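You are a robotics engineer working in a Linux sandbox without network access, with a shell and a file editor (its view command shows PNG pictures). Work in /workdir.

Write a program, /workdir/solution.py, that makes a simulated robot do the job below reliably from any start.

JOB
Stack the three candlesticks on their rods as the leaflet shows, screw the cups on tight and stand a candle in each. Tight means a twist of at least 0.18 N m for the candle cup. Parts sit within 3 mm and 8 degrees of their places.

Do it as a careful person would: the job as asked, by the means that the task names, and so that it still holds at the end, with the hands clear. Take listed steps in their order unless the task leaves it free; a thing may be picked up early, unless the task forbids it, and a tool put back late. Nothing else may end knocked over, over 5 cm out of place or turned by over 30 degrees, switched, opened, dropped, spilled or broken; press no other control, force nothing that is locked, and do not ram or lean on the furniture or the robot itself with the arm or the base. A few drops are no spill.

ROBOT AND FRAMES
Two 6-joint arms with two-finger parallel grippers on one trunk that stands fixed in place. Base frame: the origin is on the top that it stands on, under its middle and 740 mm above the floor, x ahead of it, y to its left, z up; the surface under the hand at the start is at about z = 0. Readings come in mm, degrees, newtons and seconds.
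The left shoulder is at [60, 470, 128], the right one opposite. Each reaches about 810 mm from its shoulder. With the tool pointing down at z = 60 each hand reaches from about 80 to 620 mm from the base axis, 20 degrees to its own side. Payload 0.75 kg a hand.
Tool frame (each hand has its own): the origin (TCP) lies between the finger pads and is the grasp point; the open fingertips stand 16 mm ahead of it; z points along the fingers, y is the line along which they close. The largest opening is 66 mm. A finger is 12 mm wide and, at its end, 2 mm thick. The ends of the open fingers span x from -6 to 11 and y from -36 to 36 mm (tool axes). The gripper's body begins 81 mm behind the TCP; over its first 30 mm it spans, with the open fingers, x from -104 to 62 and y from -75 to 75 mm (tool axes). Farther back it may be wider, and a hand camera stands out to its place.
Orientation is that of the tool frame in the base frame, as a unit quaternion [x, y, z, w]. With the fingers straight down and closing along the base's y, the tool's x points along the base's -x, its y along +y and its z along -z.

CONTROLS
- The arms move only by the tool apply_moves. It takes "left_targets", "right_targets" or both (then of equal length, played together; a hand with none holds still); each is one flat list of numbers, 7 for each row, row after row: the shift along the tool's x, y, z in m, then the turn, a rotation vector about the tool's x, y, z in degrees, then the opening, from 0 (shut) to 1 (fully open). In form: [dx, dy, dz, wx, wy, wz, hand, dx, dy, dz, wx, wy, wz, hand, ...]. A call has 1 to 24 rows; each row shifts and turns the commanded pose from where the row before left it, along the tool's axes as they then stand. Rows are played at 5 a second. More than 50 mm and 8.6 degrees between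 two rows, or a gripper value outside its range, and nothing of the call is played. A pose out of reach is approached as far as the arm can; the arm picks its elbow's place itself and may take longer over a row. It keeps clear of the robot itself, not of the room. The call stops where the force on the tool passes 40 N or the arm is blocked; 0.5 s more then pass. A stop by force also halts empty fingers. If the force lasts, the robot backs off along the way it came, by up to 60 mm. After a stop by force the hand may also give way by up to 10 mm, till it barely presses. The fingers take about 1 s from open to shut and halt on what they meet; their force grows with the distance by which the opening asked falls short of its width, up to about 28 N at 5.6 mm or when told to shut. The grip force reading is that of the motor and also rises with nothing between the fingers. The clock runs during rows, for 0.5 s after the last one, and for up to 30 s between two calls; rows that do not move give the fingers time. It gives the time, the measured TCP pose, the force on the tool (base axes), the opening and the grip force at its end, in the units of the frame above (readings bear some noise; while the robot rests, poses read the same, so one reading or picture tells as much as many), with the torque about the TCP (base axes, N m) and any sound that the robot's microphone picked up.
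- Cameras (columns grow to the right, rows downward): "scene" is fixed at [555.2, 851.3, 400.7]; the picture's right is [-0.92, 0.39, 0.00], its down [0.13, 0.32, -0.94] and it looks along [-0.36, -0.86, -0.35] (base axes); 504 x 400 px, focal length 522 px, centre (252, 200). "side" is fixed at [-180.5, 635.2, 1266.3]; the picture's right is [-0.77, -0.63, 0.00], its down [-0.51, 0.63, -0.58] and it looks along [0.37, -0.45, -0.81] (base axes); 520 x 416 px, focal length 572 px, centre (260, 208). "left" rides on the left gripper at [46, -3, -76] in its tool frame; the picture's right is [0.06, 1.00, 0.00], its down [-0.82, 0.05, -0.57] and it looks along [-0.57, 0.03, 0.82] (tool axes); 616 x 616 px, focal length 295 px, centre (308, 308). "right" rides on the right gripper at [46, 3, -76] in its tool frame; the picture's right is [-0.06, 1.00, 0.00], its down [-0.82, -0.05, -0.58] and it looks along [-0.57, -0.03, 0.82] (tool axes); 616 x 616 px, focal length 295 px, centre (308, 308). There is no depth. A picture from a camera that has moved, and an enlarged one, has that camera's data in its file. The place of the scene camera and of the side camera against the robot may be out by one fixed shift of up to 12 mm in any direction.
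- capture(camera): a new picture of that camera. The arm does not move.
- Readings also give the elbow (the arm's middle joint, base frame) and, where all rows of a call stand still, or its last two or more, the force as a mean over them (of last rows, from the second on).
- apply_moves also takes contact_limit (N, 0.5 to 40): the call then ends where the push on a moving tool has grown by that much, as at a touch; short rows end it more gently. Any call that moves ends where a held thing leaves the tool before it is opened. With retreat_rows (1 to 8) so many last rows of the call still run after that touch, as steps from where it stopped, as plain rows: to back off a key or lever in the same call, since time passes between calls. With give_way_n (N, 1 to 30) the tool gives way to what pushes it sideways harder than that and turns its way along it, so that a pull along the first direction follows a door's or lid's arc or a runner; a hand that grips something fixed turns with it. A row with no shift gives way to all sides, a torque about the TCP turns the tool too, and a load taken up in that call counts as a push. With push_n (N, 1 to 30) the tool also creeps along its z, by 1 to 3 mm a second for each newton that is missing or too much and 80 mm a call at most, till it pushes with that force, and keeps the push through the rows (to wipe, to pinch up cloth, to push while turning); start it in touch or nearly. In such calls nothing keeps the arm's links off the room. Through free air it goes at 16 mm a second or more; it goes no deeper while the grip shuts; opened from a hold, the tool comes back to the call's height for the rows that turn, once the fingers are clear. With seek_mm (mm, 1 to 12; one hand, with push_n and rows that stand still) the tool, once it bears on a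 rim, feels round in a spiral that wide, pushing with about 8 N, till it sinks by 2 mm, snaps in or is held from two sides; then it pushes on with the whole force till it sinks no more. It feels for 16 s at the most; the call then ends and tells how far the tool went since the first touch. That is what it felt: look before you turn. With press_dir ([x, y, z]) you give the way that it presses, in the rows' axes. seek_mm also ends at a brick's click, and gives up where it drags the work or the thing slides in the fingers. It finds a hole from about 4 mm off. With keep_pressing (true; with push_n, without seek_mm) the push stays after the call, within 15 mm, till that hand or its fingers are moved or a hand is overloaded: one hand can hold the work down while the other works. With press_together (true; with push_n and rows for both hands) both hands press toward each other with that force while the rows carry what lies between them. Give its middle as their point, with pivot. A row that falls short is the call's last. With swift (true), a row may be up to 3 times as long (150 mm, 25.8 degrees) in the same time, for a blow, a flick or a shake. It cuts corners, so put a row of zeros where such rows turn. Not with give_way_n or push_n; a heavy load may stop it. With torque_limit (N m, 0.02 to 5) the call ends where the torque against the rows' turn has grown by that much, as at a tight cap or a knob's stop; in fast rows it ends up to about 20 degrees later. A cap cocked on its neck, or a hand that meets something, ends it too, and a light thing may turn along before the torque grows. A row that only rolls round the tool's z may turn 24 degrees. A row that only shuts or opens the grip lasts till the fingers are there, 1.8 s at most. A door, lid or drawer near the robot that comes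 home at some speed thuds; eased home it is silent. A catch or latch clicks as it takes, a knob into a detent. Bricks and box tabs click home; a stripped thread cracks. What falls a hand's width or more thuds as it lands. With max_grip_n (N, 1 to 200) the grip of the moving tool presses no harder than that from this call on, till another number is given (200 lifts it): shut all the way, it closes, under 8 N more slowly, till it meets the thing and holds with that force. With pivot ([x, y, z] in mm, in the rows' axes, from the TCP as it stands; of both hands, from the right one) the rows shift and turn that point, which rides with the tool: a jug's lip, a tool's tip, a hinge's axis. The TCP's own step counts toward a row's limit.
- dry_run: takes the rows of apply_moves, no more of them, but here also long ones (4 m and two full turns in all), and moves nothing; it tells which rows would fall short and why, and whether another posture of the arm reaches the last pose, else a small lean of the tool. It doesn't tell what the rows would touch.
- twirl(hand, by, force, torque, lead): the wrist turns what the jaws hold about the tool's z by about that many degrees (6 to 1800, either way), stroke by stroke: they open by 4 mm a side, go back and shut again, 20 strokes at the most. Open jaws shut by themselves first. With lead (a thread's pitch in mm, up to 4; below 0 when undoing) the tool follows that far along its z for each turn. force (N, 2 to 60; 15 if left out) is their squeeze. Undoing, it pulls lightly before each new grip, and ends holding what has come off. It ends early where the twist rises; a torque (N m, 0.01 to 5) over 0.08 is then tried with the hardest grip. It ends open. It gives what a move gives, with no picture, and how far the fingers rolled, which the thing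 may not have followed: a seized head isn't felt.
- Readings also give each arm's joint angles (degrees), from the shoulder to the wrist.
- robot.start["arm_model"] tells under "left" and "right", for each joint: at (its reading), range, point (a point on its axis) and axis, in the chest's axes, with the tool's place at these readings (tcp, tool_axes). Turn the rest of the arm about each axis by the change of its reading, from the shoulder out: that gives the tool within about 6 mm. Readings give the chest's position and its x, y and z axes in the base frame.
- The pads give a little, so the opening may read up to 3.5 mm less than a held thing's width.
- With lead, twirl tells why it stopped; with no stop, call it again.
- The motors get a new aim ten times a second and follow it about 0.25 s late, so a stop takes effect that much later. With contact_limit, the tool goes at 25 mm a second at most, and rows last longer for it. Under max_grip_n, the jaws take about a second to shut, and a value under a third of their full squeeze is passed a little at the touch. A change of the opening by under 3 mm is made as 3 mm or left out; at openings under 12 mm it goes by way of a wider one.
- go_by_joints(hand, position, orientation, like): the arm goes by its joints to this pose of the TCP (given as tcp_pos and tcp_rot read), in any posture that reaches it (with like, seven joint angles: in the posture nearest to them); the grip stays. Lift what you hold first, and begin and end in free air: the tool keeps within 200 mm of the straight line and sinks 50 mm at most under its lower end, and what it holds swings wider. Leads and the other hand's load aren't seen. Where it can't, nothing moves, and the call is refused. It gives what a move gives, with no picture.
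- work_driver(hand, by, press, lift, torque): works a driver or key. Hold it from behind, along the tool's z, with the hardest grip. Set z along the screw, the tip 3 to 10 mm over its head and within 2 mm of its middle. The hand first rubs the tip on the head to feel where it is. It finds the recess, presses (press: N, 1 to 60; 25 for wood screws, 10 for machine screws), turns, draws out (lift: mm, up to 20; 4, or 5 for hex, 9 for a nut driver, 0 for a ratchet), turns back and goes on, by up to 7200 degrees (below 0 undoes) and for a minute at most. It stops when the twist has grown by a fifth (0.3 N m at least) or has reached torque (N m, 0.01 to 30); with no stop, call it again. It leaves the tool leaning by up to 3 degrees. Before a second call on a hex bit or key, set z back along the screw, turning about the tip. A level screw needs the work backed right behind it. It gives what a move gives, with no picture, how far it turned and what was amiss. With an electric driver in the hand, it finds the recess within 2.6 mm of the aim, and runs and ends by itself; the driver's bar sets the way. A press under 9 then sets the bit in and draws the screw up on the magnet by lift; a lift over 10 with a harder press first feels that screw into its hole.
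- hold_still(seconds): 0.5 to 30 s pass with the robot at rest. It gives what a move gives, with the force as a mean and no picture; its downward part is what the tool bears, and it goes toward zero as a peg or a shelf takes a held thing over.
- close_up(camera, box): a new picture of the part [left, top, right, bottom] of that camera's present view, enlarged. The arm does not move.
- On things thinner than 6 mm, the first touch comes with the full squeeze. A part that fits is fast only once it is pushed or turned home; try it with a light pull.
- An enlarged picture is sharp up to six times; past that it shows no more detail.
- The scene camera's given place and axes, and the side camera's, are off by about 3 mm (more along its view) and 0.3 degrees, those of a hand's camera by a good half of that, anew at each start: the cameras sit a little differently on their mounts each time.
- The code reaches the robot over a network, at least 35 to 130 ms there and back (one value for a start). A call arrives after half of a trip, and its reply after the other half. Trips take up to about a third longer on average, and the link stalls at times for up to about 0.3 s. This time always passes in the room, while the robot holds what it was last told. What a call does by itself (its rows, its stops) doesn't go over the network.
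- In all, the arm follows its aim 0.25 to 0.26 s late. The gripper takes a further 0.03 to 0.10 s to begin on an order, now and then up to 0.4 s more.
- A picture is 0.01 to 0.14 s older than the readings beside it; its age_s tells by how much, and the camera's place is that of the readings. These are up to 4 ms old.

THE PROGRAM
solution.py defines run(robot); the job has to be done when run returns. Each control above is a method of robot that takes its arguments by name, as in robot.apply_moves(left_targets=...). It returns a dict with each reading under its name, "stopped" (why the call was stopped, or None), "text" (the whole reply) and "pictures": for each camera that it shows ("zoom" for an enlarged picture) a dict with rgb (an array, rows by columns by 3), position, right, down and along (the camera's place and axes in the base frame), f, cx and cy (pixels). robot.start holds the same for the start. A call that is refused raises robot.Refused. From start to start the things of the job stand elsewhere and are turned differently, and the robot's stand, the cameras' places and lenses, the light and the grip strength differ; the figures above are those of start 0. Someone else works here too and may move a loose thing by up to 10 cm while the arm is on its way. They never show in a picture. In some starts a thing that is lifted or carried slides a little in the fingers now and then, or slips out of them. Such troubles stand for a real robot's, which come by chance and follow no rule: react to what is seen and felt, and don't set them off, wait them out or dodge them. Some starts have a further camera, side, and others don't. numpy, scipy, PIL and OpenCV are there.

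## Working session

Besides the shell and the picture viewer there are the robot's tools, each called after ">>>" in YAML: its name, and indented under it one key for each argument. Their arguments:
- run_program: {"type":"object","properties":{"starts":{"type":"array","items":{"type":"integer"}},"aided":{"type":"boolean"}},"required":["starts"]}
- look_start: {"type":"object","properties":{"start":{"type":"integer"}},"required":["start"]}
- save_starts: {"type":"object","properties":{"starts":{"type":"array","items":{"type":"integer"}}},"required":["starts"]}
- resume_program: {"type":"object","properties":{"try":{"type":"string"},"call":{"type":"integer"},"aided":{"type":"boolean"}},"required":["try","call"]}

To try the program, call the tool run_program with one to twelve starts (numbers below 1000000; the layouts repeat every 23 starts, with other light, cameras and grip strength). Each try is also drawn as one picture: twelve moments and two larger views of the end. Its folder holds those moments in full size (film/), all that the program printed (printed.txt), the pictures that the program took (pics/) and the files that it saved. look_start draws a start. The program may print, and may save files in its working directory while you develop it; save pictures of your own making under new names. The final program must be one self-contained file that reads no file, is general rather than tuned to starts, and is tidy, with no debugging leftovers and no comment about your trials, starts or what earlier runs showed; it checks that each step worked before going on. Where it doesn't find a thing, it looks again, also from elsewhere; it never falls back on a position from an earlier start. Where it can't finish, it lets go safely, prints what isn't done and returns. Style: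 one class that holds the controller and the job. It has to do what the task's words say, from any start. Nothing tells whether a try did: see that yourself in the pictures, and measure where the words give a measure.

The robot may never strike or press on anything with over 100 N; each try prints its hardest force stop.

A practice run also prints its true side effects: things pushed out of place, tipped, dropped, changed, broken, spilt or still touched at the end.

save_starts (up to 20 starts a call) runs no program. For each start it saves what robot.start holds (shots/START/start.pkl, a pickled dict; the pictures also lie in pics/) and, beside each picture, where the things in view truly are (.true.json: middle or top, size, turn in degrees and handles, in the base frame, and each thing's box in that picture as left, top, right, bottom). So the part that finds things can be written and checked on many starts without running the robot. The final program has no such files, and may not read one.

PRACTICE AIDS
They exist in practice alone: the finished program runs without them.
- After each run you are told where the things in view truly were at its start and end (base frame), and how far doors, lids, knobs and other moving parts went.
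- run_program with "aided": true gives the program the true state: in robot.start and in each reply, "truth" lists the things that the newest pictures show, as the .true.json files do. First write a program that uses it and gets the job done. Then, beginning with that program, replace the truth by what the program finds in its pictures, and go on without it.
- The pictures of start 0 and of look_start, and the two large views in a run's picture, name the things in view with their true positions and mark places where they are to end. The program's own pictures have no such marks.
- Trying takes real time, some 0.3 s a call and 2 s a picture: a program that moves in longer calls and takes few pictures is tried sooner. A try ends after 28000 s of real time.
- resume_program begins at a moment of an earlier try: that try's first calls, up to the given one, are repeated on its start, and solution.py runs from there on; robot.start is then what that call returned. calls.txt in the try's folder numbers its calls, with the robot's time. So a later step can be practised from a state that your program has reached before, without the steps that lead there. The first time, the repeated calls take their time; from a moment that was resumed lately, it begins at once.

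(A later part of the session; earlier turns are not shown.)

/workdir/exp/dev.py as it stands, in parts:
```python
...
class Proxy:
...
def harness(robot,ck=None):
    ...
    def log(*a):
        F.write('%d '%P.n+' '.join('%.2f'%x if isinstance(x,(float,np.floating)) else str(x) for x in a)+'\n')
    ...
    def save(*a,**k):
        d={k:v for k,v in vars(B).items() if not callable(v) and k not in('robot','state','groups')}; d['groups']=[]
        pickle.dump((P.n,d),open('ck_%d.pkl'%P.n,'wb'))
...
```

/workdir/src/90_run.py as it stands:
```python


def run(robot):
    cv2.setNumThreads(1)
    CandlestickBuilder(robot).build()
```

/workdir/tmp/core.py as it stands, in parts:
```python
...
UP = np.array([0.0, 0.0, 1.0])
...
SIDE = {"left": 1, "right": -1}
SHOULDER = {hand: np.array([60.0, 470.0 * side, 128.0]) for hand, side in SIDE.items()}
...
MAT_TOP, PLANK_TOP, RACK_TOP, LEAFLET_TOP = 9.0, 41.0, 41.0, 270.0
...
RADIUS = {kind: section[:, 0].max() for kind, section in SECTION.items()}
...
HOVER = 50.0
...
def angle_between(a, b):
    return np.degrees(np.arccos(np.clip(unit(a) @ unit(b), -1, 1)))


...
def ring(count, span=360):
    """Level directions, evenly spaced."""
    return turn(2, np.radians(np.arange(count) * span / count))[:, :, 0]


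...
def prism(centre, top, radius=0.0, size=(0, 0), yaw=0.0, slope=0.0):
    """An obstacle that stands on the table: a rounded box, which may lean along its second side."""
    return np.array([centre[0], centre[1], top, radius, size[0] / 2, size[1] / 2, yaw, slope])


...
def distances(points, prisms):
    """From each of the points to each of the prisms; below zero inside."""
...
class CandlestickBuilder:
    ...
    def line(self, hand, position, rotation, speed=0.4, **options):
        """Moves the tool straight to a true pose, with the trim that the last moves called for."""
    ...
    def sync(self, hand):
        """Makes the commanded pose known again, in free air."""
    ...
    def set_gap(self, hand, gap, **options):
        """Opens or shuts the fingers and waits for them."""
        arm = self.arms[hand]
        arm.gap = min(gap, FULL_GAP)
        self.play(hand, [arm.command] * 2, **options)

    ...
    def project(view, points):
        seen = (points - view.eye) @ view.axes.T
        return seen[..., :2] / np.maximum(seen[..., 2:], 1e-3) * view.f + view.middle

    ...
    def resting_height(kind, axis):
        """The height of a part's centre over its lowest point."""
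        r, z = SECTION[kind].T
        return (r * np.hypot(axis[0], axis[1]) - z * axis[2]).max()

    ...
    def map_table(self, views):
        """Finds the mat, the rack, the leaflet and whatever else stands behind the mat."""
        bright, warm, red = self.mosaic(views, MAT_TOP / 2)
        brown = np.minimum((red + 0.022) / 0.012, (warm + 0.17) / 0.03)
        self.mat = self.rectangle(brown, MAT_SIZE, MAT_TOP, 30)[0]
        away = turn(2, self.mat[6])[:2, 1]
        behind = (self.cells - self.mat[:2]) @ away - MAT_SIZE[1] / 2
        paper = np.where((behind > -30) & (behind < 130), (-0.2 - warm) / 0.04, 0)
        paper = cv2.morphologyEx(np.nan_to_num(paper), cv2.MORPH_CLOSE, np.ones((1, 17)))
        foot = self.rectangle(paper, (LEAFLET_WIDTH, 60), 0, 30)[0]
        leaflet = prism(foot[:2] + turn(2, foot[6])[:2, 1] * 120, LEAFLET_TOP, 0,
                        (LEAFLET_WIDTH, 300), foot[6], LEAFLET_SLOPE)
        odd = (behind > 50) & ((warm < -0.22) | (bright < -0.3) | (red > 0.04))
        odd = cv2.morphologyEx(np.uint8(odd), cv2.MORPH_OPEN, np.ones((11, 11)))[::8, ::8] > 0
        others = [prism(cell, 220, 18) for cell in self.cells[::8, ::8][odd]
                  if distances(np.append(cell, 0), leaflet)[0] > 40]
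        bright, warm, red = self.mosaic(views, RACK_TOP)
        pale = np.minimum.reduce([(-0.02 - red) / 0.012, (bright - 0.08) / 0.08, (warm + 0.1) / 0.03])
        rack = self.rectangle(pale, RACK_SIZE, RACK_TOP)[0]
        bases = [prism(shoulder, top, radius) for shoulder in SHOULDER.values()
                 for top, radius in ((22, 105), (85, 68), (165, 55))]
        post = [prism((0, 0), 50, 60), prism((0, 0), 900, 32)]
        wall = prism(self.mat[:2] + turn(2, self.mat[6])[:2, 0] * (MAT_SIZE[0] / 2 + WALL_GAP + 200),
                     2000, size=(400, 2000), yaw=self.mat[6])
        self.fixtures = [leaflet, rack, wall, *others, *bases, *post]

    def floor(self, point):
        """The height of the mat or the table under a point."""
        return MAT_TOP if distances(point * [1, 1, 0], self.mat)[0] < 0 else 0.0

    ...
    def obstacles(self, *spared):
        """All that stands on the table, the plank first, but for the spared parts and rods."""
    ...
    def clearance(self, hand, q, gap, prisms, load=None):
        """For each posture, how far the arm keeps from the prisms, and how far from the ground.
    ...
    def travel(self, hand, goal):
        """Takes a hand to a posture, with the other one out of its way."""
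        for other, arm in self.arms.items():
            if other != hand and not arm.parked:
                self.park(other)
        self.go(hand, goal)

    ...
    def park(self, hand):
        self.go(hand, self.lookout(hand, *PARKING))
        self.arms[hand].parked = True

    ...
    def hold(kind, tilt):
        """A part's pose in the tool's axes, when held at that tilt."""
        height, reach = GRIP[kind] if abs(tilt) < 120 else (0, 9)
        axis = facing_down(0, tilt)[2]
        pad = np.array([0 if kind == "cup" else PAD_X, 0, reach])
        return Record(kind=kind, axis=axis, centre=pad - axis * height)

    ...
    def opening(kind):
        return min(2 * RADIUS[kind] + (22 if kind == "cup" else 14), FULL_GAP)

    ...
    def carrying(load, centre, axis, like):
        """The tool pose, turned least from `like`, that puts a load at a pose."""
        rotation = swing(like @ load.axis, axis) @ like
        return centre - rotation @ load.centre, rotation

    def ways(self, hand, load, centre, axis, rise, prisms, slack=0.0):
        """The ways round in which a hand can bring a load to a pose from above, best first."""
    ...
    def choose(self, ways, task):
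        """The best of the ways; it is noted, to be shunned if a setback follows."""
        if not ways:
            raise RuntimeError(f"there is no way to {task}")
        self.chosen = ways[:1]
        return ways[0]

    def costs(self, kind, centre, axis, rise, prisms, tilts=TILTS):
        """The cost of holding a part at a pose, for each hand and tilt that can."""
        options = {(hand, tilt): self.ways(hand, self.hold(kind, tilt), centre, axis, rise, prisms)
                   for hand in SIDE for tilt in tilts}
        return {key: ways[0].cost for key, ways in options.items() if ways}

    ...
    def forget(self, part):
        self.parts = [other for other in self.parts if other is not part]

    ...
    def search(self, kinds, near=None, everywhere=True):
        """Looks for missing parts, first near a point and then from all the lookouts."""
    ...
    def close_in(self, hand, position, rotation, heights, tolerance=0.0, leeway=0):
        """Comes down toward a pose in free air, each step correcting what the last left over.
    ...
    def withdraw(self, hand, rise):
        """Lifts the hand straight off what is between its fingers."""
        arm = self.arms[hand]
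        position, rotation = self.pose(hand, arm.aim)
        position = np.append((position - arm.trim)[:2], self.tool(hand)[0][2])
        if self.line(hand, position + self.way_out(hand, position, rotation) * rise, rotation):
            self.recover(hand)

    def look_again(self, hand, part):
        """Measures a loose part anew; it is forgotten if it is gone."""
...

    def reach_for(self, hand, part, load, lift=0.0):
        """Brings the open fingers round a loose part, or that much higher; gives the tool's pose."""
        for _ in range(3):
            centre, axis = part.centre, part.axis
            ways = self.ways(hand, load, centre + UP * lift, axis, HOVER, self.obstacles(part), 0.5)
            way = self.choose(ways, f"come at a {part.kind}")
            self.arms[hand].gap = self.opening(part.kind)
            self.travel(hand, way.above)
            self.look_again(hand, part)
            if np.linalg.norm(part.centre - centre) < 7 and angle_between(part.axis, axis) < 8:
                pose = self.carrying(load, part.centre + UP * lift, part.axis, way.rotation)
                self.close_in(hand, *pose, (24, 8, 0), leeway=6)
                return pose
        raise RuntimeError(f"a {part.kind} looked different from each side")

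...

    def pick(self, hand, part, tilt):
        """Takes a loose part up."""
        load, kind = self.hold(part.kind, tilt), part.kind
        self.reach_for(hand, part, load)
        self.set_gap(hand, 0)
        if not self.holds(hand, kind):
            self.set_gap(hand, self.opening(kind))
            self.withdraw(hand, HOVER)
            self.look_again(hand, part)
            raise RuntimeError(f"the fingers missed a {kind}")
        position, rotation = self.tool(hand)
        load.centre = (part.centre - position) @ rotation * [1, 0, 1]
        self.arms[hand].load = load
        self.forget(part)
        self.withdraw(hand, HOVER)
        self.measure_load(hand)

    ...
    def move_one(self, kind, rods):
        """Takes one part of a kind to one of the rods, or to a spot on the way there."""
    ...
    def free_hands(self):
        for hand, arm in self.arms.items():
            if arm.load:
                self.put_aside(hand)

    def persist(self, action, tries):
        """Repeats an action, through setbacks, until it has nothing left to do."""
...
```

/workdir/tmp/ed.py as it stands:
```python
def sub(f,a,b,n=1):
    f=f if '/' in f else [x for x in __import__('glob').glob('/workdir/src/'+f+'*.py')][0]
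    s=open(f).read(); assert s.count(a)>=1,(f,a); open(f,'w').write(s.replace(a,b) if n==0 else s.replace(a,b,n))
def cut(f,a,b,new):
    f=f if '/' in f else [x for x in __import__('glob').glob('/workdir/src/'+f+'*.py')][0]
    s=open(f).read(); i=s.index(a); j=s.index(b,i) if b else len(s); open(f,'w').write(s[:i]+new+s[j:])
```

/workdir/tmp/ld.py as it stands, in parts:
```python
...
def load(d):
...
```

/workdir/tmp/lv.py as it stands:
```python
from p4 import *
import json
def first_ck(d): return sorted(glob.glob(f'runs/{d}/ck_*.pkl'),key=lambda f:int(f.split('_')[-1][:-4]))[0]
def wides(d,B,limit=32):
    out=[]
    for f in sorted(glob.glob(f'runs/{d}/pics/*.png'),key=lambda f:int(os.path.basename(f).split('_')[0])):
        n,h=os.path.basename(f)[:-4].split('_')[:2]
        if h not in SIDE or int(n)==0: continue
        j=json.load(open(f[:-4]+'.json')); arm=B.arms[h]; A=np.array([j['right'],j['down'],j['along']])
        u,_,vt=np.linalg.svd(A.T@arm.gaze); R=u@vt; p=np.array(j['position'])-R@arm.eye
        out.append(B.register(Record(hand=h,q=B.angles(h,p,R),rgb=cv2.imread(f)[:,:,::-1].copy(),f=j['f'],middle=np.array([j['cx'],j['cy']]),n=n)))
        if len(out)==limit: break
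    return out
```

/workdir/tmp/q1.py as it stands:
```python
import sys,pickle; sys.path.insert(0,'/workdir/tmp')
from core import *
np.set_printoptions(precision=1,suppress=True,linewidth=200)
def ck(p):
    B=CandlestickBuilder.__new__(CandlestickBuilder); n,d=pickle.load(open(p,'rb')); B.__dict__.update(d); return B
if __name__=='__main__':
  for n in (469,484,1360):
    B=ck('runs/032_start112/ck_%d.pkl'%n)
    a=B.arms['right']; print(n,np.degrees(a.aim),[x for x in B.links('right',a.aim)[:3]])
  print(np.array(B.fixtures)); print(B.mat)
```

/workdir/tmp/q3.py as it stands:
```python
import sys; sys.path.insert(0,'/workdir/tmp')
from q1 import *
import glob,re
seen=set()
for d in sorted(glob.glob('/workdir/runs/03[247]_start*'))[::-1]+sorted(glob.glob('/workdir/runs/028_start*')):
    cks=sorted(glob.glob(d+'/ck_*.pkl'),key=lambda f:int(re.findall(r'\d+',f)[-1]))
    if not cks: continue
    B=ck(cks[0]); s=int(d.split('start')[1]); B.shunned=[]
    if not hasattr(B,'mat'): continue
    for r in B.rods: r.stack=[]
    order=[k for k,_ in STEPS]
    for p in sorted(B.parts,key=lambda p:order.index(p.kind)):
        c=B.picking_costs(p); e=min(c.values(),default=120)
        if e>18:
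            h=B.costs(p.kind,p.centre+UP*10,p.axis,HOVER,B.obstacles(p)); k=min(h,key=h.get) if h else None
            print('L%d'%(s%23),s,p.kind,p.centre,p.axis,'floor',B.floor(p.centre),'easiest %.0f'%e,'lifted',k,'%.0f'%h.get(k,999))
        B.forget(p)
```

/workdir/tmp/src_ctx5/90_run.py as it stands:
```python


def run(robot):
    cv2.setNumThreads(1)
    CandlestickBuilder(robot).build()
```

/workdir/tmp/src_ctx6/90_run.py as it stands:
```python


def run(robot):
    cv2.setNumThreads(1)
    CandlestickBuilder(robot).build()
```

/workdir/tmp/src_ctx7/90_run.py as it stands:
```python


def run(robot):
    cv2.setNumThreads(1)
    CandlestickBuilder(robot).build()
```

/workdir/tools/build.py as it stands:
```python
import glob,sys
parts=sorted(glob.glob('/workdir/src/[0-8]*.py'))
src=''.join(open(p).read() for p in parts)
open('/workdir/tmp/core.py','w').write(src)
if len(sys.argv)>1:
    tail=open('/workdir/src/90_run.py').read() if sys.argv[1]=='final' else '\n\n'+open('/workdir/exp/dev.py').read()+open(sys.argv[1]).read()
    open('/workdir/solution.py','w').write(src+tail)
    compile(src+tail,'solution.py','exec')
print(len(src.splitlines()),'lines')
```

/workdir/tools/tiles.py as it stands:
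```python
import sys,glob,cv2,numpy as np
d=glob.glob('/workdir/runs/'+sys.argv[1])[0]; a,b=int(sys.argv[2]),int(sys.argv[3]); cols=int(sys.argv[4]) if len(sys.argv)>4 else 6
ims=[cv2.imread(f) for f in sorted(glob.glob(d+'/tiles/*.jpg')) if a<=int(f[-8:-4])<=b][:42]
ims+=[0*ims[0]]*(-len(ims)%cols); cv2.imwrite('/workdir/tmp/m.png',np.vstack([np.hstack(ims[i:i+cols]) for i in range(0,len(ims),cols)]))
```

```bash
cd /workdir && export OMP_NUM_THREADS=1 && cat > tmp/q4.py <<'E'
import sys; sys.path.insert(0,'/workdir/tmp')
from q1 import *
B=ck('runs/039_start135/ck_49.pkl'); p=[p for p in B.parts if p.kind=='candle' and p.centre[0]<130][0]
print(p, B.mat)
for z in (9,10.7):
  p.centre[2]=z
  for lift in (0,4,7,10):
    c=B.costs('candle',p.centre+UP*lift,p.axis,HOVER,B.obstacles(p)); print(z,lift,{k:round(float(v)) for k,v in c.items()})
for t in (90,115,135,-90):
  for w in B.ways('right',B.hold('candle',t),p.centre,p.axis,HOVER,B.obstacles(p))[:2]:
    print(t,w.cost,w.position,w.rotation[:,2],np.degrees(w.q),B.clearance('right',np.array([w.q,w.above]),36,B.obstacles(p)))
E
python3 tmp/q4.py; python3 tools/tiles.py 039_start135 49 61 3; grep -n "candle" runs/037_start135/log.txt | grep -v "REJ" | tail -42 | cut -c1-150; grep "SHORT\|STOP" runs/037_start135/log.txt | cut -c1-150
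```

```text
namespace(kind='candle', misses=0, centre=array([ 121.9, -361. ,    9. ]), axis=array([-1. ,  0.3, -0. ])) [343.8 -16.2   9.    0.  450.  175.   -1.6   0. ]
9 0 {('right', 90): 82, ('right', -90): 81}
9 4 {('right', 90): 73, ('right', 115): 78, ('right', -90): 73, ('right', -115): 77}
9 7 {('right', 90): 38, ('right', 115): 57, ('right', -90): 38, ('right', -115): 56}
9 10 {('right', 90): 17, ('right', 115): 26, ('right', -90): 17, ('right', -115): 34}
10.7 0 {('right', 90): 80, ('right', 115): 89, ('right', -90): 80, ('right', -115): 85}
10.7 4 {('right', 90): 51, ('right', 115): 75, ('right', -90): 51, ('right', -115): 74}
10.7 7 {('right', 90): 24, ('right', 115): 34, ('right', -90): 23, ('right', -115): 41}
10.7 10 {('right', 90): 13, ('right', 115): 20, ('right', -90): 13, ('right', -115): 27}
90 80.1455294641192 [ 102.7 -352.1   21.3] [-0.1 -0.2 -1. ] [ 72.3 -16.5 153.   -2.5  57.  -90.9] (array([-3.6, 20. ]), array([ 1.3, 49.7]))
90 81.53708863601337 [ 102.3 -353.4   21.6] [-0.  -0.1 -1. ] [ 72.2 -23.9 157.2  -2.4  52.6 -91.1] (array([-3.7, -3.1]), array([ 3.8, 53.3]))
115 88.8369464854911 [ 107.5 -353.1   21. ] [-0.5 -0.1 -0.9] [  46.3   -7.   149.7   14.    63.4 -124. ] (array([-3.5, 16.8]), array([-1.3, 46.2]))
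-90 79.85003100242156 [ 106.6 -353.1   21.3] [-0.1 -0.3 -1. ] [ 71.1 -15.9 152.7  -2.9  57.4  88. ] (array([-3.5, 20.4]), array([ 1.1, 49.2]))
-90 80.32274642109023 [ 106.2 -354.5   21.6] [-0.  -0.1 -1. ] [ 70.7 -23.2 156.9  -2.7  53.   87.5] (array([-3.7,  2.8]), array([ 3.6, 52.9]))
477:1397 search ['candle'] None
478:1490   adopt candle [ 166.5 -146.4   24. ] [-0.  1. -0.]  0.28
479:1490 MOVE candle t=2296 real=2612 cpu=155
480:1490 pick left candle [ 166.5 -146.4   24. ] [-0.  1. -0.] tilt -50
482:1495   inspect candle OK sc 0.30 col 0.34 at [ 157.4 -144.2   46.2] d [-9.1  2.2 22.2] tilt 28.1
483:1495 SETBACK pick there is no way to come at a candle
484:1495 MOVE candle t=2311 real=2621 cpu=156
485:1495 pick right candle [ 157.4 -144.2   46.2] [-0.  -0.5  0.9] tilt 20
488:1501 SETBACK lose a candle was not where it had been
489:1501 search ['candle'] [ 157.4 -144.2   46.2]
490:1585   adopt candle [ 530.2 -159.1   30.6] [-0.1  1.   0.1]  0.47
491:1585 MOVE candle t=2448 real=2747 cpu=185
492:1585 pick right candle [ 530.2 -159.1   30.6] [-0.1  1.   0.1] tilt 60
493:1587   inspect candle OK sc 0.39 col 0.37 at [ 540.8 -150.    22.5] d [10.6  9.1 -8.1] tilt 87.7
494:1589   inspect candle OK sc 0.50 col 0.34 at [ 544.2 -141.2   18.8] d [ 3.4  8.8 -3.7] tilt 90.0
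495:1589 SETBACK pick there is no way to come at a candle
496:1589 MOVE candle t=2456 real=2752 cpu=186
497:1589 pick right candle [ 130.3 -364.3    9.5] [ 1.  -0.3  0. ] tilt 75
498:1591   inspect candle OK sc 0.34 col 0.54 at [ 129.9 -363.6    7.2] d [-0.4  0.8 -2.3] tilt 96.2
501:1603   inspect candle OK sc 0.32 col 0.56 at [ 153.  -355.3   51.2] d [-0.9 -1.3 -2.9] tilt 94.6
506:1607 SETBACK lose a candle slipped out of the right hand
507:1607 MOVE candle t=2486 real=2776 cpu=190
508:1607 pick right candle [ 544.2 -141.2   18.8] [ 0.  1. -0.] tilt 90
509:1610   inspect candle OK sc 0.51 col 0.32 at [ 535.4 -141.8   22.9] d [-8.8 -0.6  4. ] tilt 90.2
510:1612   inspect candle OK sc 0.51 col 0.31 at [ 534.6 -141.7   23.3] d [-0.8  0.1  0.5] tilt 90.6
511:1619   inspect candle OK sc 0.50 col 0.30 at [ 534.7 -131.6   23.3] d [ 0.  10.1 -0. ] tilt 90.1
512:1619 SETBACK pick the fingers missed a candle
513:1619 search ['candle'] None
514:1668   adopt candle [ 275.7 -327.6   19.2] [-1.  -0.2  0. ]  0.57
515:1668 MOVE candle t=2580 real=2863 cpu=213
516:1668 pick right candle [ 275.7 -327.6   19.2] [-1.  -0.2  0. ] tilt 60
517:1671   inspect candle OK sc 0.55 col 0.57 at [ 274.  -327.5   18.4] d [-1.6  0.2 -0.8] tilt 89.2
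518:1677   inspect candle OK sc 0.48 col 0.55 at [ 272.2 -316.4   64. ] d [-1.  -0.3 -0.7] tilt 89.8
522:1679   inspect candle OK sc 0.44 col 0.11 at [ 378.2 -159.8   73.4] d [ 0.4 -0.4 -0.4] tilt 2.6
524:1683   adopt candle [ 380. -160.   49.] [0. 0. 1.]  
525:1685   inspect candle OK sc 0.36 col 0.28 at [ 381.5 -160.8   49.5] d [ 1.5 -0.8  0.5] tilt 2.2
526:1685 MOVE candle t=2613 real=2891 cpu=214
527:1685 pick right candle [ 381.5 -160.8   49.5] [0. 0. 1.] tilt 20
528:1687   inspect candle OK sc 0.53 col 0.25 at [ 382.1 -161.4   49.2] d [ 0.6 -0.6 -0.3] tilt 0.9
529:1693   inspect candle OK sc 0.38 col 0.39 at [ 382.4 -162.9   97.9] d [-0.3 -0.7  0.3] tilt 1.3
532:1695   inspect candle OK sc 0.37 col 0.58 at [325.1  -6.4 262. ] d [ 0.  -0.1 -0. ] tilt 0.3
537:1708   inspect candle OK sc 0.40 col 0.70 at [312.9 -26.9 232.6] d [0.4 0.5 0.6] tilt 0.3
653 STOP apply_moves stopped in row 9 (left hand): the held thing left the tool
936 STOP apply_moves stopped in row 17 (left hand): the torque grew by the amount asked
951 STOP apply_moves stopped in row 7 (left hand): the torque grew by the amount asked
1051 STOP apply_moves stopped in row 7 (right hand): the torque grew by the amount asked
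1064 STOP apply_moves stopped in row 11 (right hand): the torque grew by the amount asked
1156 STOP apply_moves stopped in row 18 (right hand): the torque grew by the amount asked
1171 STOP apply_moves stopped in row 8 (right hand): the torque grew by the amount asked
1321 STOP apply_moves stopped in row 6 (right hand): the held thing left the tool
1377 SHORT ar as the arm can: row 1 (row 1: the arm would meet the robot's body; short by 7.0 mm and 0.0 degrees)
1382 SHORT ar as the arm can: row 2 (row 2: the arm would meet the robot's body; short by 7.0 mm and 0.0 degrees)
1388 SHORT ar as the arm can: row 1 (row 1: the arm would meet the robot's body; short by 4.0 mm and 0.0 degrees)
1394 STOP apply_moves stopped in row 4 (right hand): the force on the tool passed its limit at 45 N (the readings are from after the stop)
1594 SHORT ar as the arm can: row 1 (row 1: the arm would meet the robot's body; short by 3.0 mm and 0.0 degrees)
1604 STOP apply_moves stopped in row 7 (right hand): the held thing left the tool
```

View /workdir/tmp/m.png

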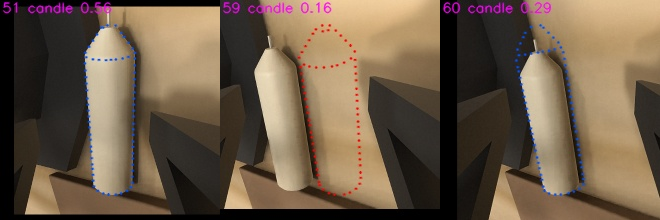

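```bash
cd /workdir && export OMP_NUM_THREADS=1 && cat > tmp/bs.py <<'E'
import sys; sys.path.insert(0,'/workdir/tmp')
from lv import *
ims=[]
for d,h in (('037_start135','right'),('037_start153','left'),('037_start120','right')):
    B=ck(first_ck(d)); V=wides(d,B); S=SHOULDER[h]
    xs,ys=np.meshgrid(np.arange(-30,170,.33),np.arange(-160,160,.33))
    P=np.dstack([xs+S[0],ys+S[1],0*xs+20])
    st=[]
    for v in V:
        if v.hand!=h: continue
        px=(B.project(v,P)-.5).astype(np.float32); ok=(cv2.remap(np.uint8(~B.arms[h].fingers),px,None,0)>0)&(np.linalg.norm(P-v.eye,axis=-1)<460)
        im=cv2.remap(v.rgb,px,None,1).astype(np.float32); im[~ok]=np.nan; st.append(im)
    im=np.nan_to_num(np.nanmedian(st,0)); im=(255*(im/255)**.6).astype(np.uint8).copy()
    o=np.min([distances(P,prism(S,99,size=(204,84.5),yaw=a))[...,0] for a in np.arange(4)*np.pi/4],0)
    im[abs(o)<.3]=(255,0,0); im[abs(np.hypot(xs,ys)-105)<.3]=(0,0,255); ims.append(im[::-1,:,::-1])
cv2.imwrite('tmp/m.png',np.hstack(ims))
E
python3 tmp/bs.py 2>&1 | grep -v Warn
```

```text
  im=np.nan_to_num(np.nanmedian(st,0)); im=(255*(im/255)**.6).astype(np.uint8).copy()
```

View /workdir/tmp/m.png

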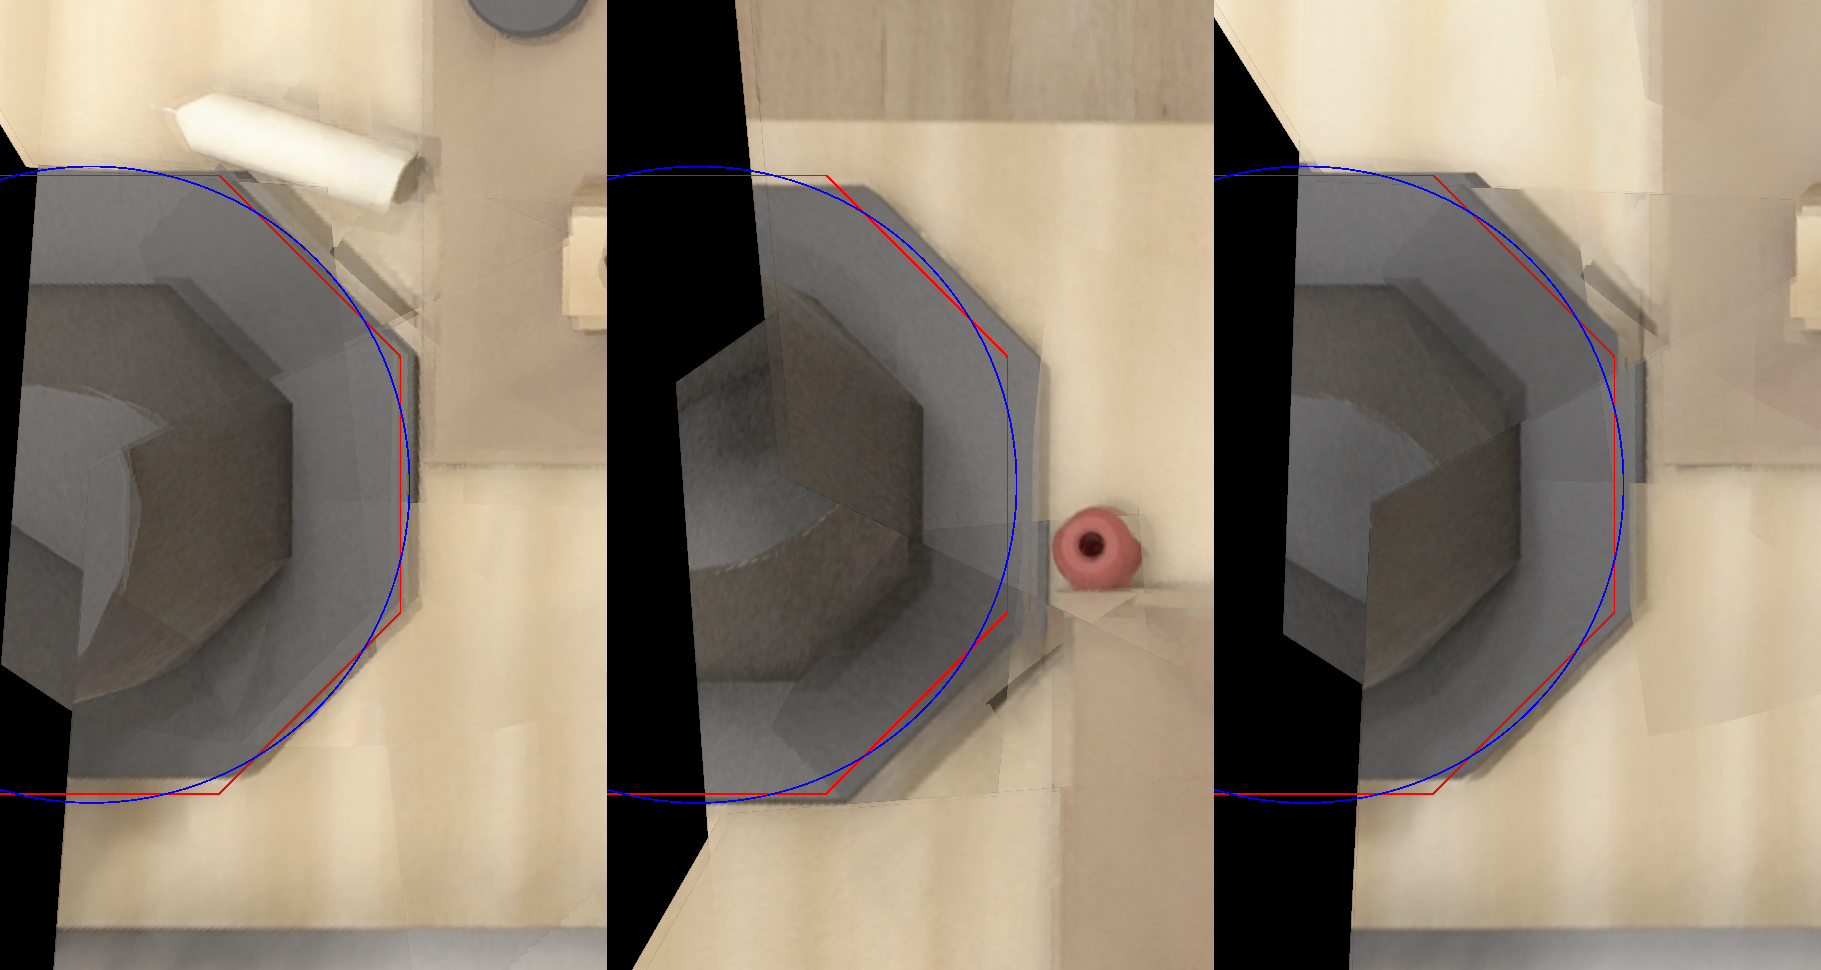

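```bash
cd /workdir && export OMP_NUM_THREADS=1 && python3 - <<'E'
import sys; sys.path.insert(0,'tmp')
from ed import *
sub('45','''        bases = [prism(shoulder, top, radius) for shoulder in SHOULDER.values()
                 for top, radius in ((22, 105), (85, 68), (165, 55))]
''','''        bases = [prism(shoulder, top, radius) for shoulder in SHOULDER.values()
                 for top, radius in ((85, 68), (165, 55))]
        bases += [prism(shoulder + [7, 0, 0], 22, size=(204, 85), yaw=yaw)
                  for shoulder in SHOULDER.values() for yaw in np.radians([0, 45, 90, 135])]
''')
cut('60','    def reach_for(','    def pick(','''    def reach_for(self, hand, part, load, offset=0.0):
        """Brings the open fingers round a loose part, or that far off it; gives the tool's pose."""
        for _ in range(3):
            centre, axis = part.centre, part.axis
            ways = self.ways(hand, load, centre + offset, axis, HOVER, self.obstacles(part), 0.5)
            way = self.choose(ways, f"come at a {part.kind}")
            self.arms[hand].gap = self.opening(part.kind)
            self.travel(hand, way.above)
            self.look_again(hand, part)
            if np.linalg.norm(part.centre - centre) < 7 and angle_between(part.axis, axis) < 8:
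                pose = self.carrying(load, part.centre + offset, part.axis, way.rotation)
                self.close_in(hand, *pose, (24, 8, 0), leeway=6)
                return pose
        raise RuntimeError(f"a {part.kind} looked different from each side")

    def slide_out(self, part, cost):
        """Draws a part that is wedged in beside the mat into the open, by its top or its foot.

        Tells whether it did: it does not if that is no easier than a proper hold of that cost.
        """
        prisms = self.obstacles(part)
        if self.floor(part.centre) or self.resting_height(part.kind, part.axis) < MAT_TOP + 1:
            return False
        step = part.axis * -14 if part.kind == "candle" else UP * 3.3
        holds = [(price + 2 * count, count, *key) for count in (1, 2, 3) for key, price in
                 self.costs(part.kind, part.centre + step * count, part.axis, HOVER, prisms).items()]
        if not holds or min(holds)[0] > cost - 10:
            return False
        _, count, hand, tilt = min(holds)
        position, rotation = self.reach_for(hand, part, self.hold(part.kind, tilt), step * count)
        paths = ring(24)[:, None] * np.linspace(10, 50, 5)[:, None]
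        room = distances(part.centre * [1, 1, 0] + paths, np.vstack([prisms, self.mat])).min(-1)
        shift = paths[room.sum(1).argmax(), -1]
        self.set_gap(hand, 2 * RADIUS[part.kind] - 4)
        self.line(hand, position + shift, rotation, 0.1)
        self.set_gap(hand, self.opening(part.kind))
        self.withdraw(hand, HOVER)
        part.centre = part.centre + shift
        self.look_again(hand, part)
        return True

''')
E
python3 tools/build.py
cat >> tmp/q1.py <<'E'
def rebase(B):
    B.fixtures=[f for f in B.fixtures if f[3]!=105]+[prism(s+[7,0,0],22,size=(204,85),yaw=y) for s in SHOULDER.values() for y in np.radians([0,45,90,135])]
E
cat > tmp/q4.py <<'E'
import sys; sys.path.insert(0,'/workdir/tmp')
from q1 import *
B=ck('runs/039_start135/ck_49.pkl'); p=[p for p in B.parts if p.kind=='candle' and p.centre[0]<130][0]; rebase(B)
for z in (9,10.7):
  p.centre[2]=z
  for n in range(5):
    c=B.costs('candle',p.centre-p.axis*14*n,p.axis,HOVER,B.obstacles(p)); print(z,n,{k:round(float(v)) for k,v in c.items()})
for t in (60,75,90,115,-90):
  for w in B.ways('right',B.hold('candle',t),p.centre-p.axis*42,p.axis,HOVER,B.obstacles(p))[:1]:
    print(t,w.cost,w.position,w.rotation[:,2],np.degrees(w.q),B.clearance('right',np.array([w.q,w.above]),36,B.obstacles(p)))
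E
python3 tmp/q4.py; sed -i 's/^    for r in B.rods: r.stack=\[\]/    rebase(B)\n&/' tmp/q3.py; python3 tmp/q3.py
```

```text
1971 lines
9 0 {}
9 1 {('right', -90): 113}
9 2 {('right', 90): 75, ('right', 115): 107, ('right', -90): 77, ('right', -115): 99}
9 3 {('right', 90): 36, ('right', 115): 61, ('right', -75): 60, ('right', -90): 36, ('right', -115): 50}
9 4 {('right', 115): 85, ('right', -90): 111, ('right', -115): 64}
10.7 0 {}
10.7 1 {('right', 115): 120, ('right', -90): 113}
10.7 2 {('right', 90): 72, ('right', 115): 79, ('right', -90): 74, ('right', -115): 78}
10.7 3 {('right', 90): 31, ('right', 115): 56, ('right', -75): 47, ('right', -90): 28, ('right', -115): 46}
10.7 4 {('right', 115): 77, ('right', -90): 111, ('right', -115): 57}
90 30.600065842255752 [ 142.8 -364.6   21.3] [-0.1 -0.2 -1. ] [  59.   -15.4  152.    -6.4   56.5 -101.7] (array([ 2.8, 23.6]), array([ 1.3, 37.8]))
115 55.75349799377274 [ 147.2 -366.9   21.4] [-0.5 -0.  -0.9] [  32.7   -7.8  148.7   11.9   62.2 -137.8] (array([-1.2, 18.6]), array([ 1. , 37.3]))
-90 28.170772582912303 [ 146.7 -365.7   21.3] [-0.1 -0.3 -1. ] [ 58.  -14.6 151.5  -6.9  56.8  77.5] (array([ 3.3, 24.5]), array([ 1.1, 37.1]))
L15 153 small bead [191.2 449.1  10.4] [0. 0. 1.] floor 0.0 easiest 58 lifted ('left', -40) 7
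L21 136 candle [ 549.9 -180.4    9. ] [ 0. -1. -0.] floor 0.0 easiest 120 lifted None 999
L15 130 small bead [191.1 448.1  10.4] [0. 0. 1.] floor 0.0 easiest 73 lifted ('left', -40) 7
L15 130 candle [538.7 -93.4  14.1] [-0. -1. -0.] floor 0.0 easiest 120 lifted ('right', 90) 33
L1 93 large bead [ 257.5 -404.8   24.8] [0. 0. 1.] floor 9.0 easiest 22 lifted ('right', -15) 21
L20 112 candle [ 122.9 -359.8    9. ] [ 1.  -0.3 -0. ] floor 0.0 easiest 38 lifted ('right', 75) 12
L15 107 small bead [189.6 449.2  10.4] [0. 0. 1.] floor 0.0 easiest 82 lifted ('left', -40) 9
L13 82 small bead [243.7 415.8  14.3] [-0.8 -0.6  0.1] floor 9.0 easiest 23 lifted ('left', -90) 2
L13 82 candle [ 540.  -215.6   17.2] [ 0.  -1.  -0.1] floor 0.0 easiest 120 lifted ('right', 90) 33
L15 84 small bead [190.3 448.1  10.5] [0. 0. 1.] floor 0.0 easiest 62 lifted ('left', -40) 8
L15 84 candle [ 123.5 -148.9    1.8] [-1. -0.  0.] floor 0.0 easiest 120 lifted ('right', -115) 2
L20 89 candle [ 131.4 -362.6   10.2] [ 1.  -0.3  0. ] floor 0.0 easiest 22 lifted ('right', 90) 10
```

```bash
cd /workdir && export OMP_NUM_THREADS=1 && cat > exp/e15.py <<'E'
CK={'037_start135':'039_start135/ck_49','037_start153':'037_start153/ck_310','032_start112':None,'028_start89':None,'032_start107':None,'034_start130':None}
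def run(robot):
    import glob,re
    for s in CK:
        j=json.load(open(f'/workdir/runs/{s}/pics/000_scene.json'))
        if np.allclose(j['position'],robot.start['pictures']['scene']['position'],atol=.2): name=s
    f='/workdir/runs/'+CK[name]+'.pkl' if CK[name] else sorted(glob.glob('/workdir/runs/'+name+'/ck_*.pkl'),key=lambda f:int(re.findall(r'\d+',f)[-1]))[0]
    B=harness(robot,f); B.robot.n=0; B.log('start',name); L=int(name.split('start')[1])%23
    B.fixtures=[f for f in B.fixtures if f[3]!=105]+[prism(s+[7,0,0],22,size=(204,85),yaw=y) for s in SHOULDER.values() for y in np.radians([0,45,90,135])]
    for r in B.rods: r.stack=[]
    try:
        for h in SIDE: B.arms[h].gap=66; B.arms[h].parked=False; B.sync(h)
        for h in SIDE: B.park(h)
        B.parts=[p for p in B.parts if p.centre[0]<530 or p.axis[2]>.5]
        if L==15:
            B.persist(lambda:B.move_one('small bead',[B.rods[1]]) or not B.rods[1].stack,6)
        else:
            p=min(B.parts,key=lambda p:np.linalg.norm(p.centre-[121,-359,11])); B.forget(p); B.search(['candle'],np.array([121.,-359,11]))
            p=min(B.parts,key=lambda p:np.linalg.norm(p.centre-[121,-359,11]))
            for q in B.parts: q.misses=0 if q is p else 9
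            B.rods[1].stack=[Record(kind='cup',height=100,loose=False)]
            def step():
                c=[q for q in B.parts if q.kind=='candle' and q.misses<9]
                if c and c[0].axis[2]<.5: B.free_hands(); B.move_one('candle',[B.rods[1]]); return True
            B.persist(step,6)
        for h in SIDE: B.park(h)
    except Exception as e: B.log(traceback.format_exc()); print(repr(e))
    B.log('END t=%.0f'%B.state['clock']); B.save()
E
python3 tools/build.py exp/e15.py
```

```text
1971 lines
```

>>> run_program:
  starts: [135,112,89,107]

```text
start 135: the program ran to its end; ended at 342 s after 197 calls; force stops 0; side effects: none; picture: runs/040_start135/film.png
truly, at the start (base frame, mm): candlestick plank middle [315.0, -15.0, 97.0], turned -90.0 degrees; bell foot middle [209.0, -138.0, 21.0], turned 39.0 degrees; large bead middle [458.0, -350.0, 25.0], turned -21.0 degrees; turned disc middle [205.0, -301.0, 15.0], turned -157.0 degrees; drip plate middle [298.0, -326.0, 14.0], turned -64.0 degrees; dinner candle middle [121.0, -359.0, 11.0], turned -107.0 degrees; bell foot middle [297.0, 442.0, 19.0], turned -158.0 degrees; turned spool middle [492.0, -56.0, 26.0], turned -13.0 degrees; large bead middle [333.0, 170.0, 25.0], turned 173.0 degrees; turned disc middle [514.0, 297.0, 15.0], turned -110.0 degrees; small bead middle [203.0, 382.0, 20.0], turned 16.0 degrees; drip plate middle [460.0, 210.0, 14.0], turned -177.0 degrees; dinner candle middle [291.0, -221.0, 52.0], turned 108.0 degrees; bell foot middle [177.0, 198.0, 21.0], turned 99.0 degrees; large bead middle [126.0, 11.0, 18.0], turned 108.0 degrees; turned disc middle [223.0, 303.0, 15.0], turned -96.0 degrees
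truly, at the end (base frame, mm): candlestick plank middle [315.0, -15.0, 97.0], turned -90.0 degrees; bell foot middle [209.0, -138.0, 21.0], turned 39.0 degrees; large bead middle [458.0, -350.0, 25.0], turned -21.0 degrees; turned disc middle [205.0, -301.0, 15.0], turned -157.0 degrees; drip plate middle [298.0, -326.0, 14.0], turned -64.0 degrees; dinner candle middle [121.0, -359.0, 11.0], turned -107.0 degrees; bell foot middle [297.0, 442.0, 19.0], turned -158.0 degrees; turned spool middle [492.0, -56.0, 26.0], turned -13.0 degrees; large bead middle [333.0, 170.0, 25.0], turned 173.0 degrees; turned disc middle [514.0, 297.0, 15.0], turned -110.0 degrees; small bead middle [203.0, 382.0, 20.0], turned 16.0 degrees; drip plate middle [460.0, 210.0, 14.0], turned -177.0 degrees; dinner candle middle [291.0, -221.0, 52.0], turned 108.0 degrees; bell foot middle [177.0, 198.0, 21.0], turned 99.0 degrees; large bead middle [126.0, 11.0, 18.0], turned 108.0 degrees; turned disc middle [223.0, 303.0, 15.0], turned -96.0 degrees
Setback: the right hand met something.
Setback: the right hand met something.
Setback: the right hand met something.
Setback: the right hand met something.
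Setback: the right hand met something.
Setback: the right hand met something.

start 112: the program ran to its end; ended at 183 s after 114 calls; force stops 0; side effects: none; picture: runs/040_start112/film.png
truly, at the start (base frame, mm): candlestick plank middle [315.0, -15.0, 97.0], turned -90.0 degrees; bell foot middle [209.0, -138.0, 21.0], turned 39.0 degrees; large bead middle [458.0, -350.0, 25.0], turned -21.0 degrees; turned disc middle [205.0, -301.0, 15.0], turned -157.0 degrees; drip plate middle [298.0, -326.0, 14.0], turned -64.0 degrees; dinner candle middle [121.0, -359.0, 11.0], turned -107.0 degrees; bell foot middle [297.0, 442.0, 19.0], turned -158.0 degrees; turned spool middle [492.0, -56.0, 26.0], turned -13.0 degrees; large bead middle [333.0, 170.0, 25.0], turned 173.0 degrees; turned disc middle [514.0, 297.0, 15.0], turned -110.0 degrees; small bead middle [203.0, 382.0, 20.0], turned 16.0 degrees; drip plate middle [460.0, 210.0, 14.0], turned -177.0 degrees; dinner candle middle [291.0, -221.0, 52.0], turned 108.0 degrees; bell foot middle [177.0, 198.0, 21.0], turned 99.0 degrees; large bead middle [126.0, 11.0, 18.0], turned 108.0 degrees; turned disc middle [223.0, 303.0, 15.0], turned -96.0 degrees
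truly, at the end (base frame, mm): candlestick plank middle [315.0, -15.0, 97.0], turned -90.0 degrees; bell foot middle [209.0, -138.0, 21.0], turned 39.0 degrees; large bead middle [458.0, -350.0, 25.0], turned -21.0 degrees; turned disc middle [205.0, -301.0, 15.0], turned -157.0 degrees; drip plate middle [298.0, -326.0, 14.0], turned -64.0 degrees; dinner candle middle [121.0, -359.0, 11.0], turned -107.0 degrees; bell foot middle [297.0, 442.0, 19.0], turned -158.0 degrees; turned spool middle [492.0, -56.0, 26.0], turned -13.0 degrees; large bead middle [333.0, 170.0, 25.0], turned 173.0 degrees; turned disc middle [514.0, 297.0, 15.0], turned -110.0 degrees; small bead middle [203.0, 382.0, 20.0], turned 16.0 degrees; drip plate middle [460.0, 210.0, 14.0], turned -177.0 degrees; dinner candle middle [291.0, -221.0, 52.0], turned 108.0 degrees; bell foot middle [177.0, 198.0, 21.0], turned 99.0 degrees; large bead middle [126.0, 11.0, 18.0], turned 108.0 degrees; turned disc middle [223.0, 303.0, 15.0], turned -96.0 degrees
Setback: the right hand met something.
Setback: the right hand met something.
Setback: the right hand met something.
Setback: the right hand met something.
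Setback: the right hand met something.
Setback: the right hand met something.

start 89: the program ran to its end; ended at 22 s after 16 calls; force stops 0; side effects: none; picture: runs/040_start89/film.png
truly, at the start (base frame, mm): candlestick plank middle [315.0, -15.0, 97.0], turned -90.0 degrees; bell foot middle [209.0, -138.0, 21.0], turned 39.0 degrees; large bead middle [458.0, -350.0, 25.0], turned -21.0 degrees; turned disc middle [205.0, -301.0, 15.0], turned -157.0 degrees; drip plate middle [298.0, -326.0, 14.0], turned -64.0 degrees; dinner candle middle [121.0, -359.0, 11.0], turned -107.0 degrees; bell foot middle [297.0, 442.0, 19.0], turned -158.0 degrees; turned spool middle [492.0, -56.0, 26.0], turned -13.0 degrees; large bead middle [333.0, 170.0, 25.0], turned 173.0 degrees; turned disc middle [514.0, 297.0, 15.0], turned -110.0 degrees; small bead middle [203.0, 382.0, 20.0], turned 16.0 degrees; drip plate middle [460.0, 210.0, 14.0], turned -177.0 degrees; dinner candle middle [291.0, -221.0, 52.0], turned 108.0 degrees; bell foot middle [177.0, 198.0, 21.0], turned 99.0 degrees; large bead middle [126.0, 11.0, 18.0], turned 108.0 degrees; turned disc middle [223.0, 303.0, 15.0], turned -96.0 degrees
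truly, at the end (base frame, mm): candlestick plank middle [315.0, -15.0, 97.0], turned -90.0 degrees; bell foot middle [209.0, -138.0, 21.0], turned 39.0 degrees; large bead middle [458.0, -350.0, 25.0], turned -21.0 degrees; turned disc middle [205.0, -301.0, 15.0], turned -157.0 degrees; drip plate middle [298.0, -326.0, 14.0], turned -64.0 degrees; dinner candle middle [121.0, -359.0, 11.0], turned -107.0 degrees; bell foot middle [297.0, 442.0, 19.0], turned -158.0 degrees; turned spool middle [492.0, -56.0, 26.0], turned -13.0 degrees; large bead middle [333.0, 170.0, 25.0], turned 173.0 degrees; turned disc middle [514.0, 297.0, 15.0], turned -110.0 degrees; small bead middle [203.0, 382.0, 20.0], turned 16.0 degrees; drip plate middle [460.0, 210.0, 14.0], turned -177.0 degrees; dinner candle middle [291.0, -221.0, 52.0], turned 108.0 degrees; bell foot middle [177.0, 198.0, 21.0], turned 99.0 degrees; large bead middle [126.0, 11.0, 18.0], turned 108.0 degrees; turned disc middle [223.0, 303.0, 15.0], turned -96.0 degrees
RuntimeError('the right arm is blocked')

start 107: the program ran to its end; ended at 73 s after 42 calls; force stops 0; side effects: none; picture: runs/040_start107/film.png
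truly, at the start (base frame, mm): candlestick plank middle [318.0, 7.0, 97.0], turned -173.0 degrees; bell foot middle [483.0, -145.0, 21.0], turned 71.0 degrees; large bead middle [198.0, -385.0, 25.0], turned 1.0 degrees; turned disc middle [190.0, -242.0, 15.0], turned 80.0 degrees; drip plate middle [455.0, -379.0, 14.0], turned 160.0 degrees; dinner candle middle [493.0, -227.0, 52.0], turned 132.0 degrees; bell foot middle [324.0, 246.0, 21.0], turned -7.0 degrees; turned spool middle [270.0, -151.0, 26.0], turned -100.0 degrees; large bead middle [397.0, 416.0, 25.0], turned 125.0 degrees; turned disc middle [185.0, 132.0, 15.0], turned 31.0 degrees; small bead middle [184.0, 449.0, 11.0], turned 172.0 degrees; drip plate middle [496.0, 324.0, 14.0], turned -45.0 degrees; dinner candle middle [116.0, -150.0, 11.0], turned -89.0 degrees; bell foot middle [312.0, 399.0, 21.0], turned -168.0 degrees; large bead middle [491.0, 236.0, 25.0], turned 65.0 degrees; turned disc middle [160.0, 228.0, 12.0], turned -82.0 degrees
truly, at the end (base frame, mm): candlestick plank middle [318.0, 7.0, 97.0], turned -173.0 degrees; bell foot middle [483.0, -145.0, 21.0], turned 71.0 degrees; large bead middle [198.0, -385.0, 25.0], turned 1.0 degrees; turned disc middle [190.0, -242.0, 15.0], turned 80.0 degrees; drip plate middle [455.0, -379.0, 14.0], turned 160.0 degrees; dinner candle middle [493.0, -227.0, 52.0], turned 132.0 degrees; bell foot middle [324.0, 246.0, 21.0], turned -7.0 degrees; turned spool middle [270.0, -151.0, 26.0], turned -100.0 degrees; large bead middle [397.0, 416.0, 25.0], turned 125.0 degrees; turned disc middle [185.0, 132.0, 15.0], turned 31.0 degrees; small bead middle [319.0, 7.0, 52.0], turned -45.0 degrees; drip plate middle [496.0, 324.0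, 14.0], turned -45.0 degrees; dinner candle middle [116.0, -150.0, 11.0], turned -89.0 degrees; bell foot middle [312.0, 399.0, 21.0], turned -168.0 degrees; large bead middle [491.0, 236.0, 25.0], turned 65.0 degrees; turned disc middle [160.0, 228.0, 12.0], turned -82.0 degrees
```

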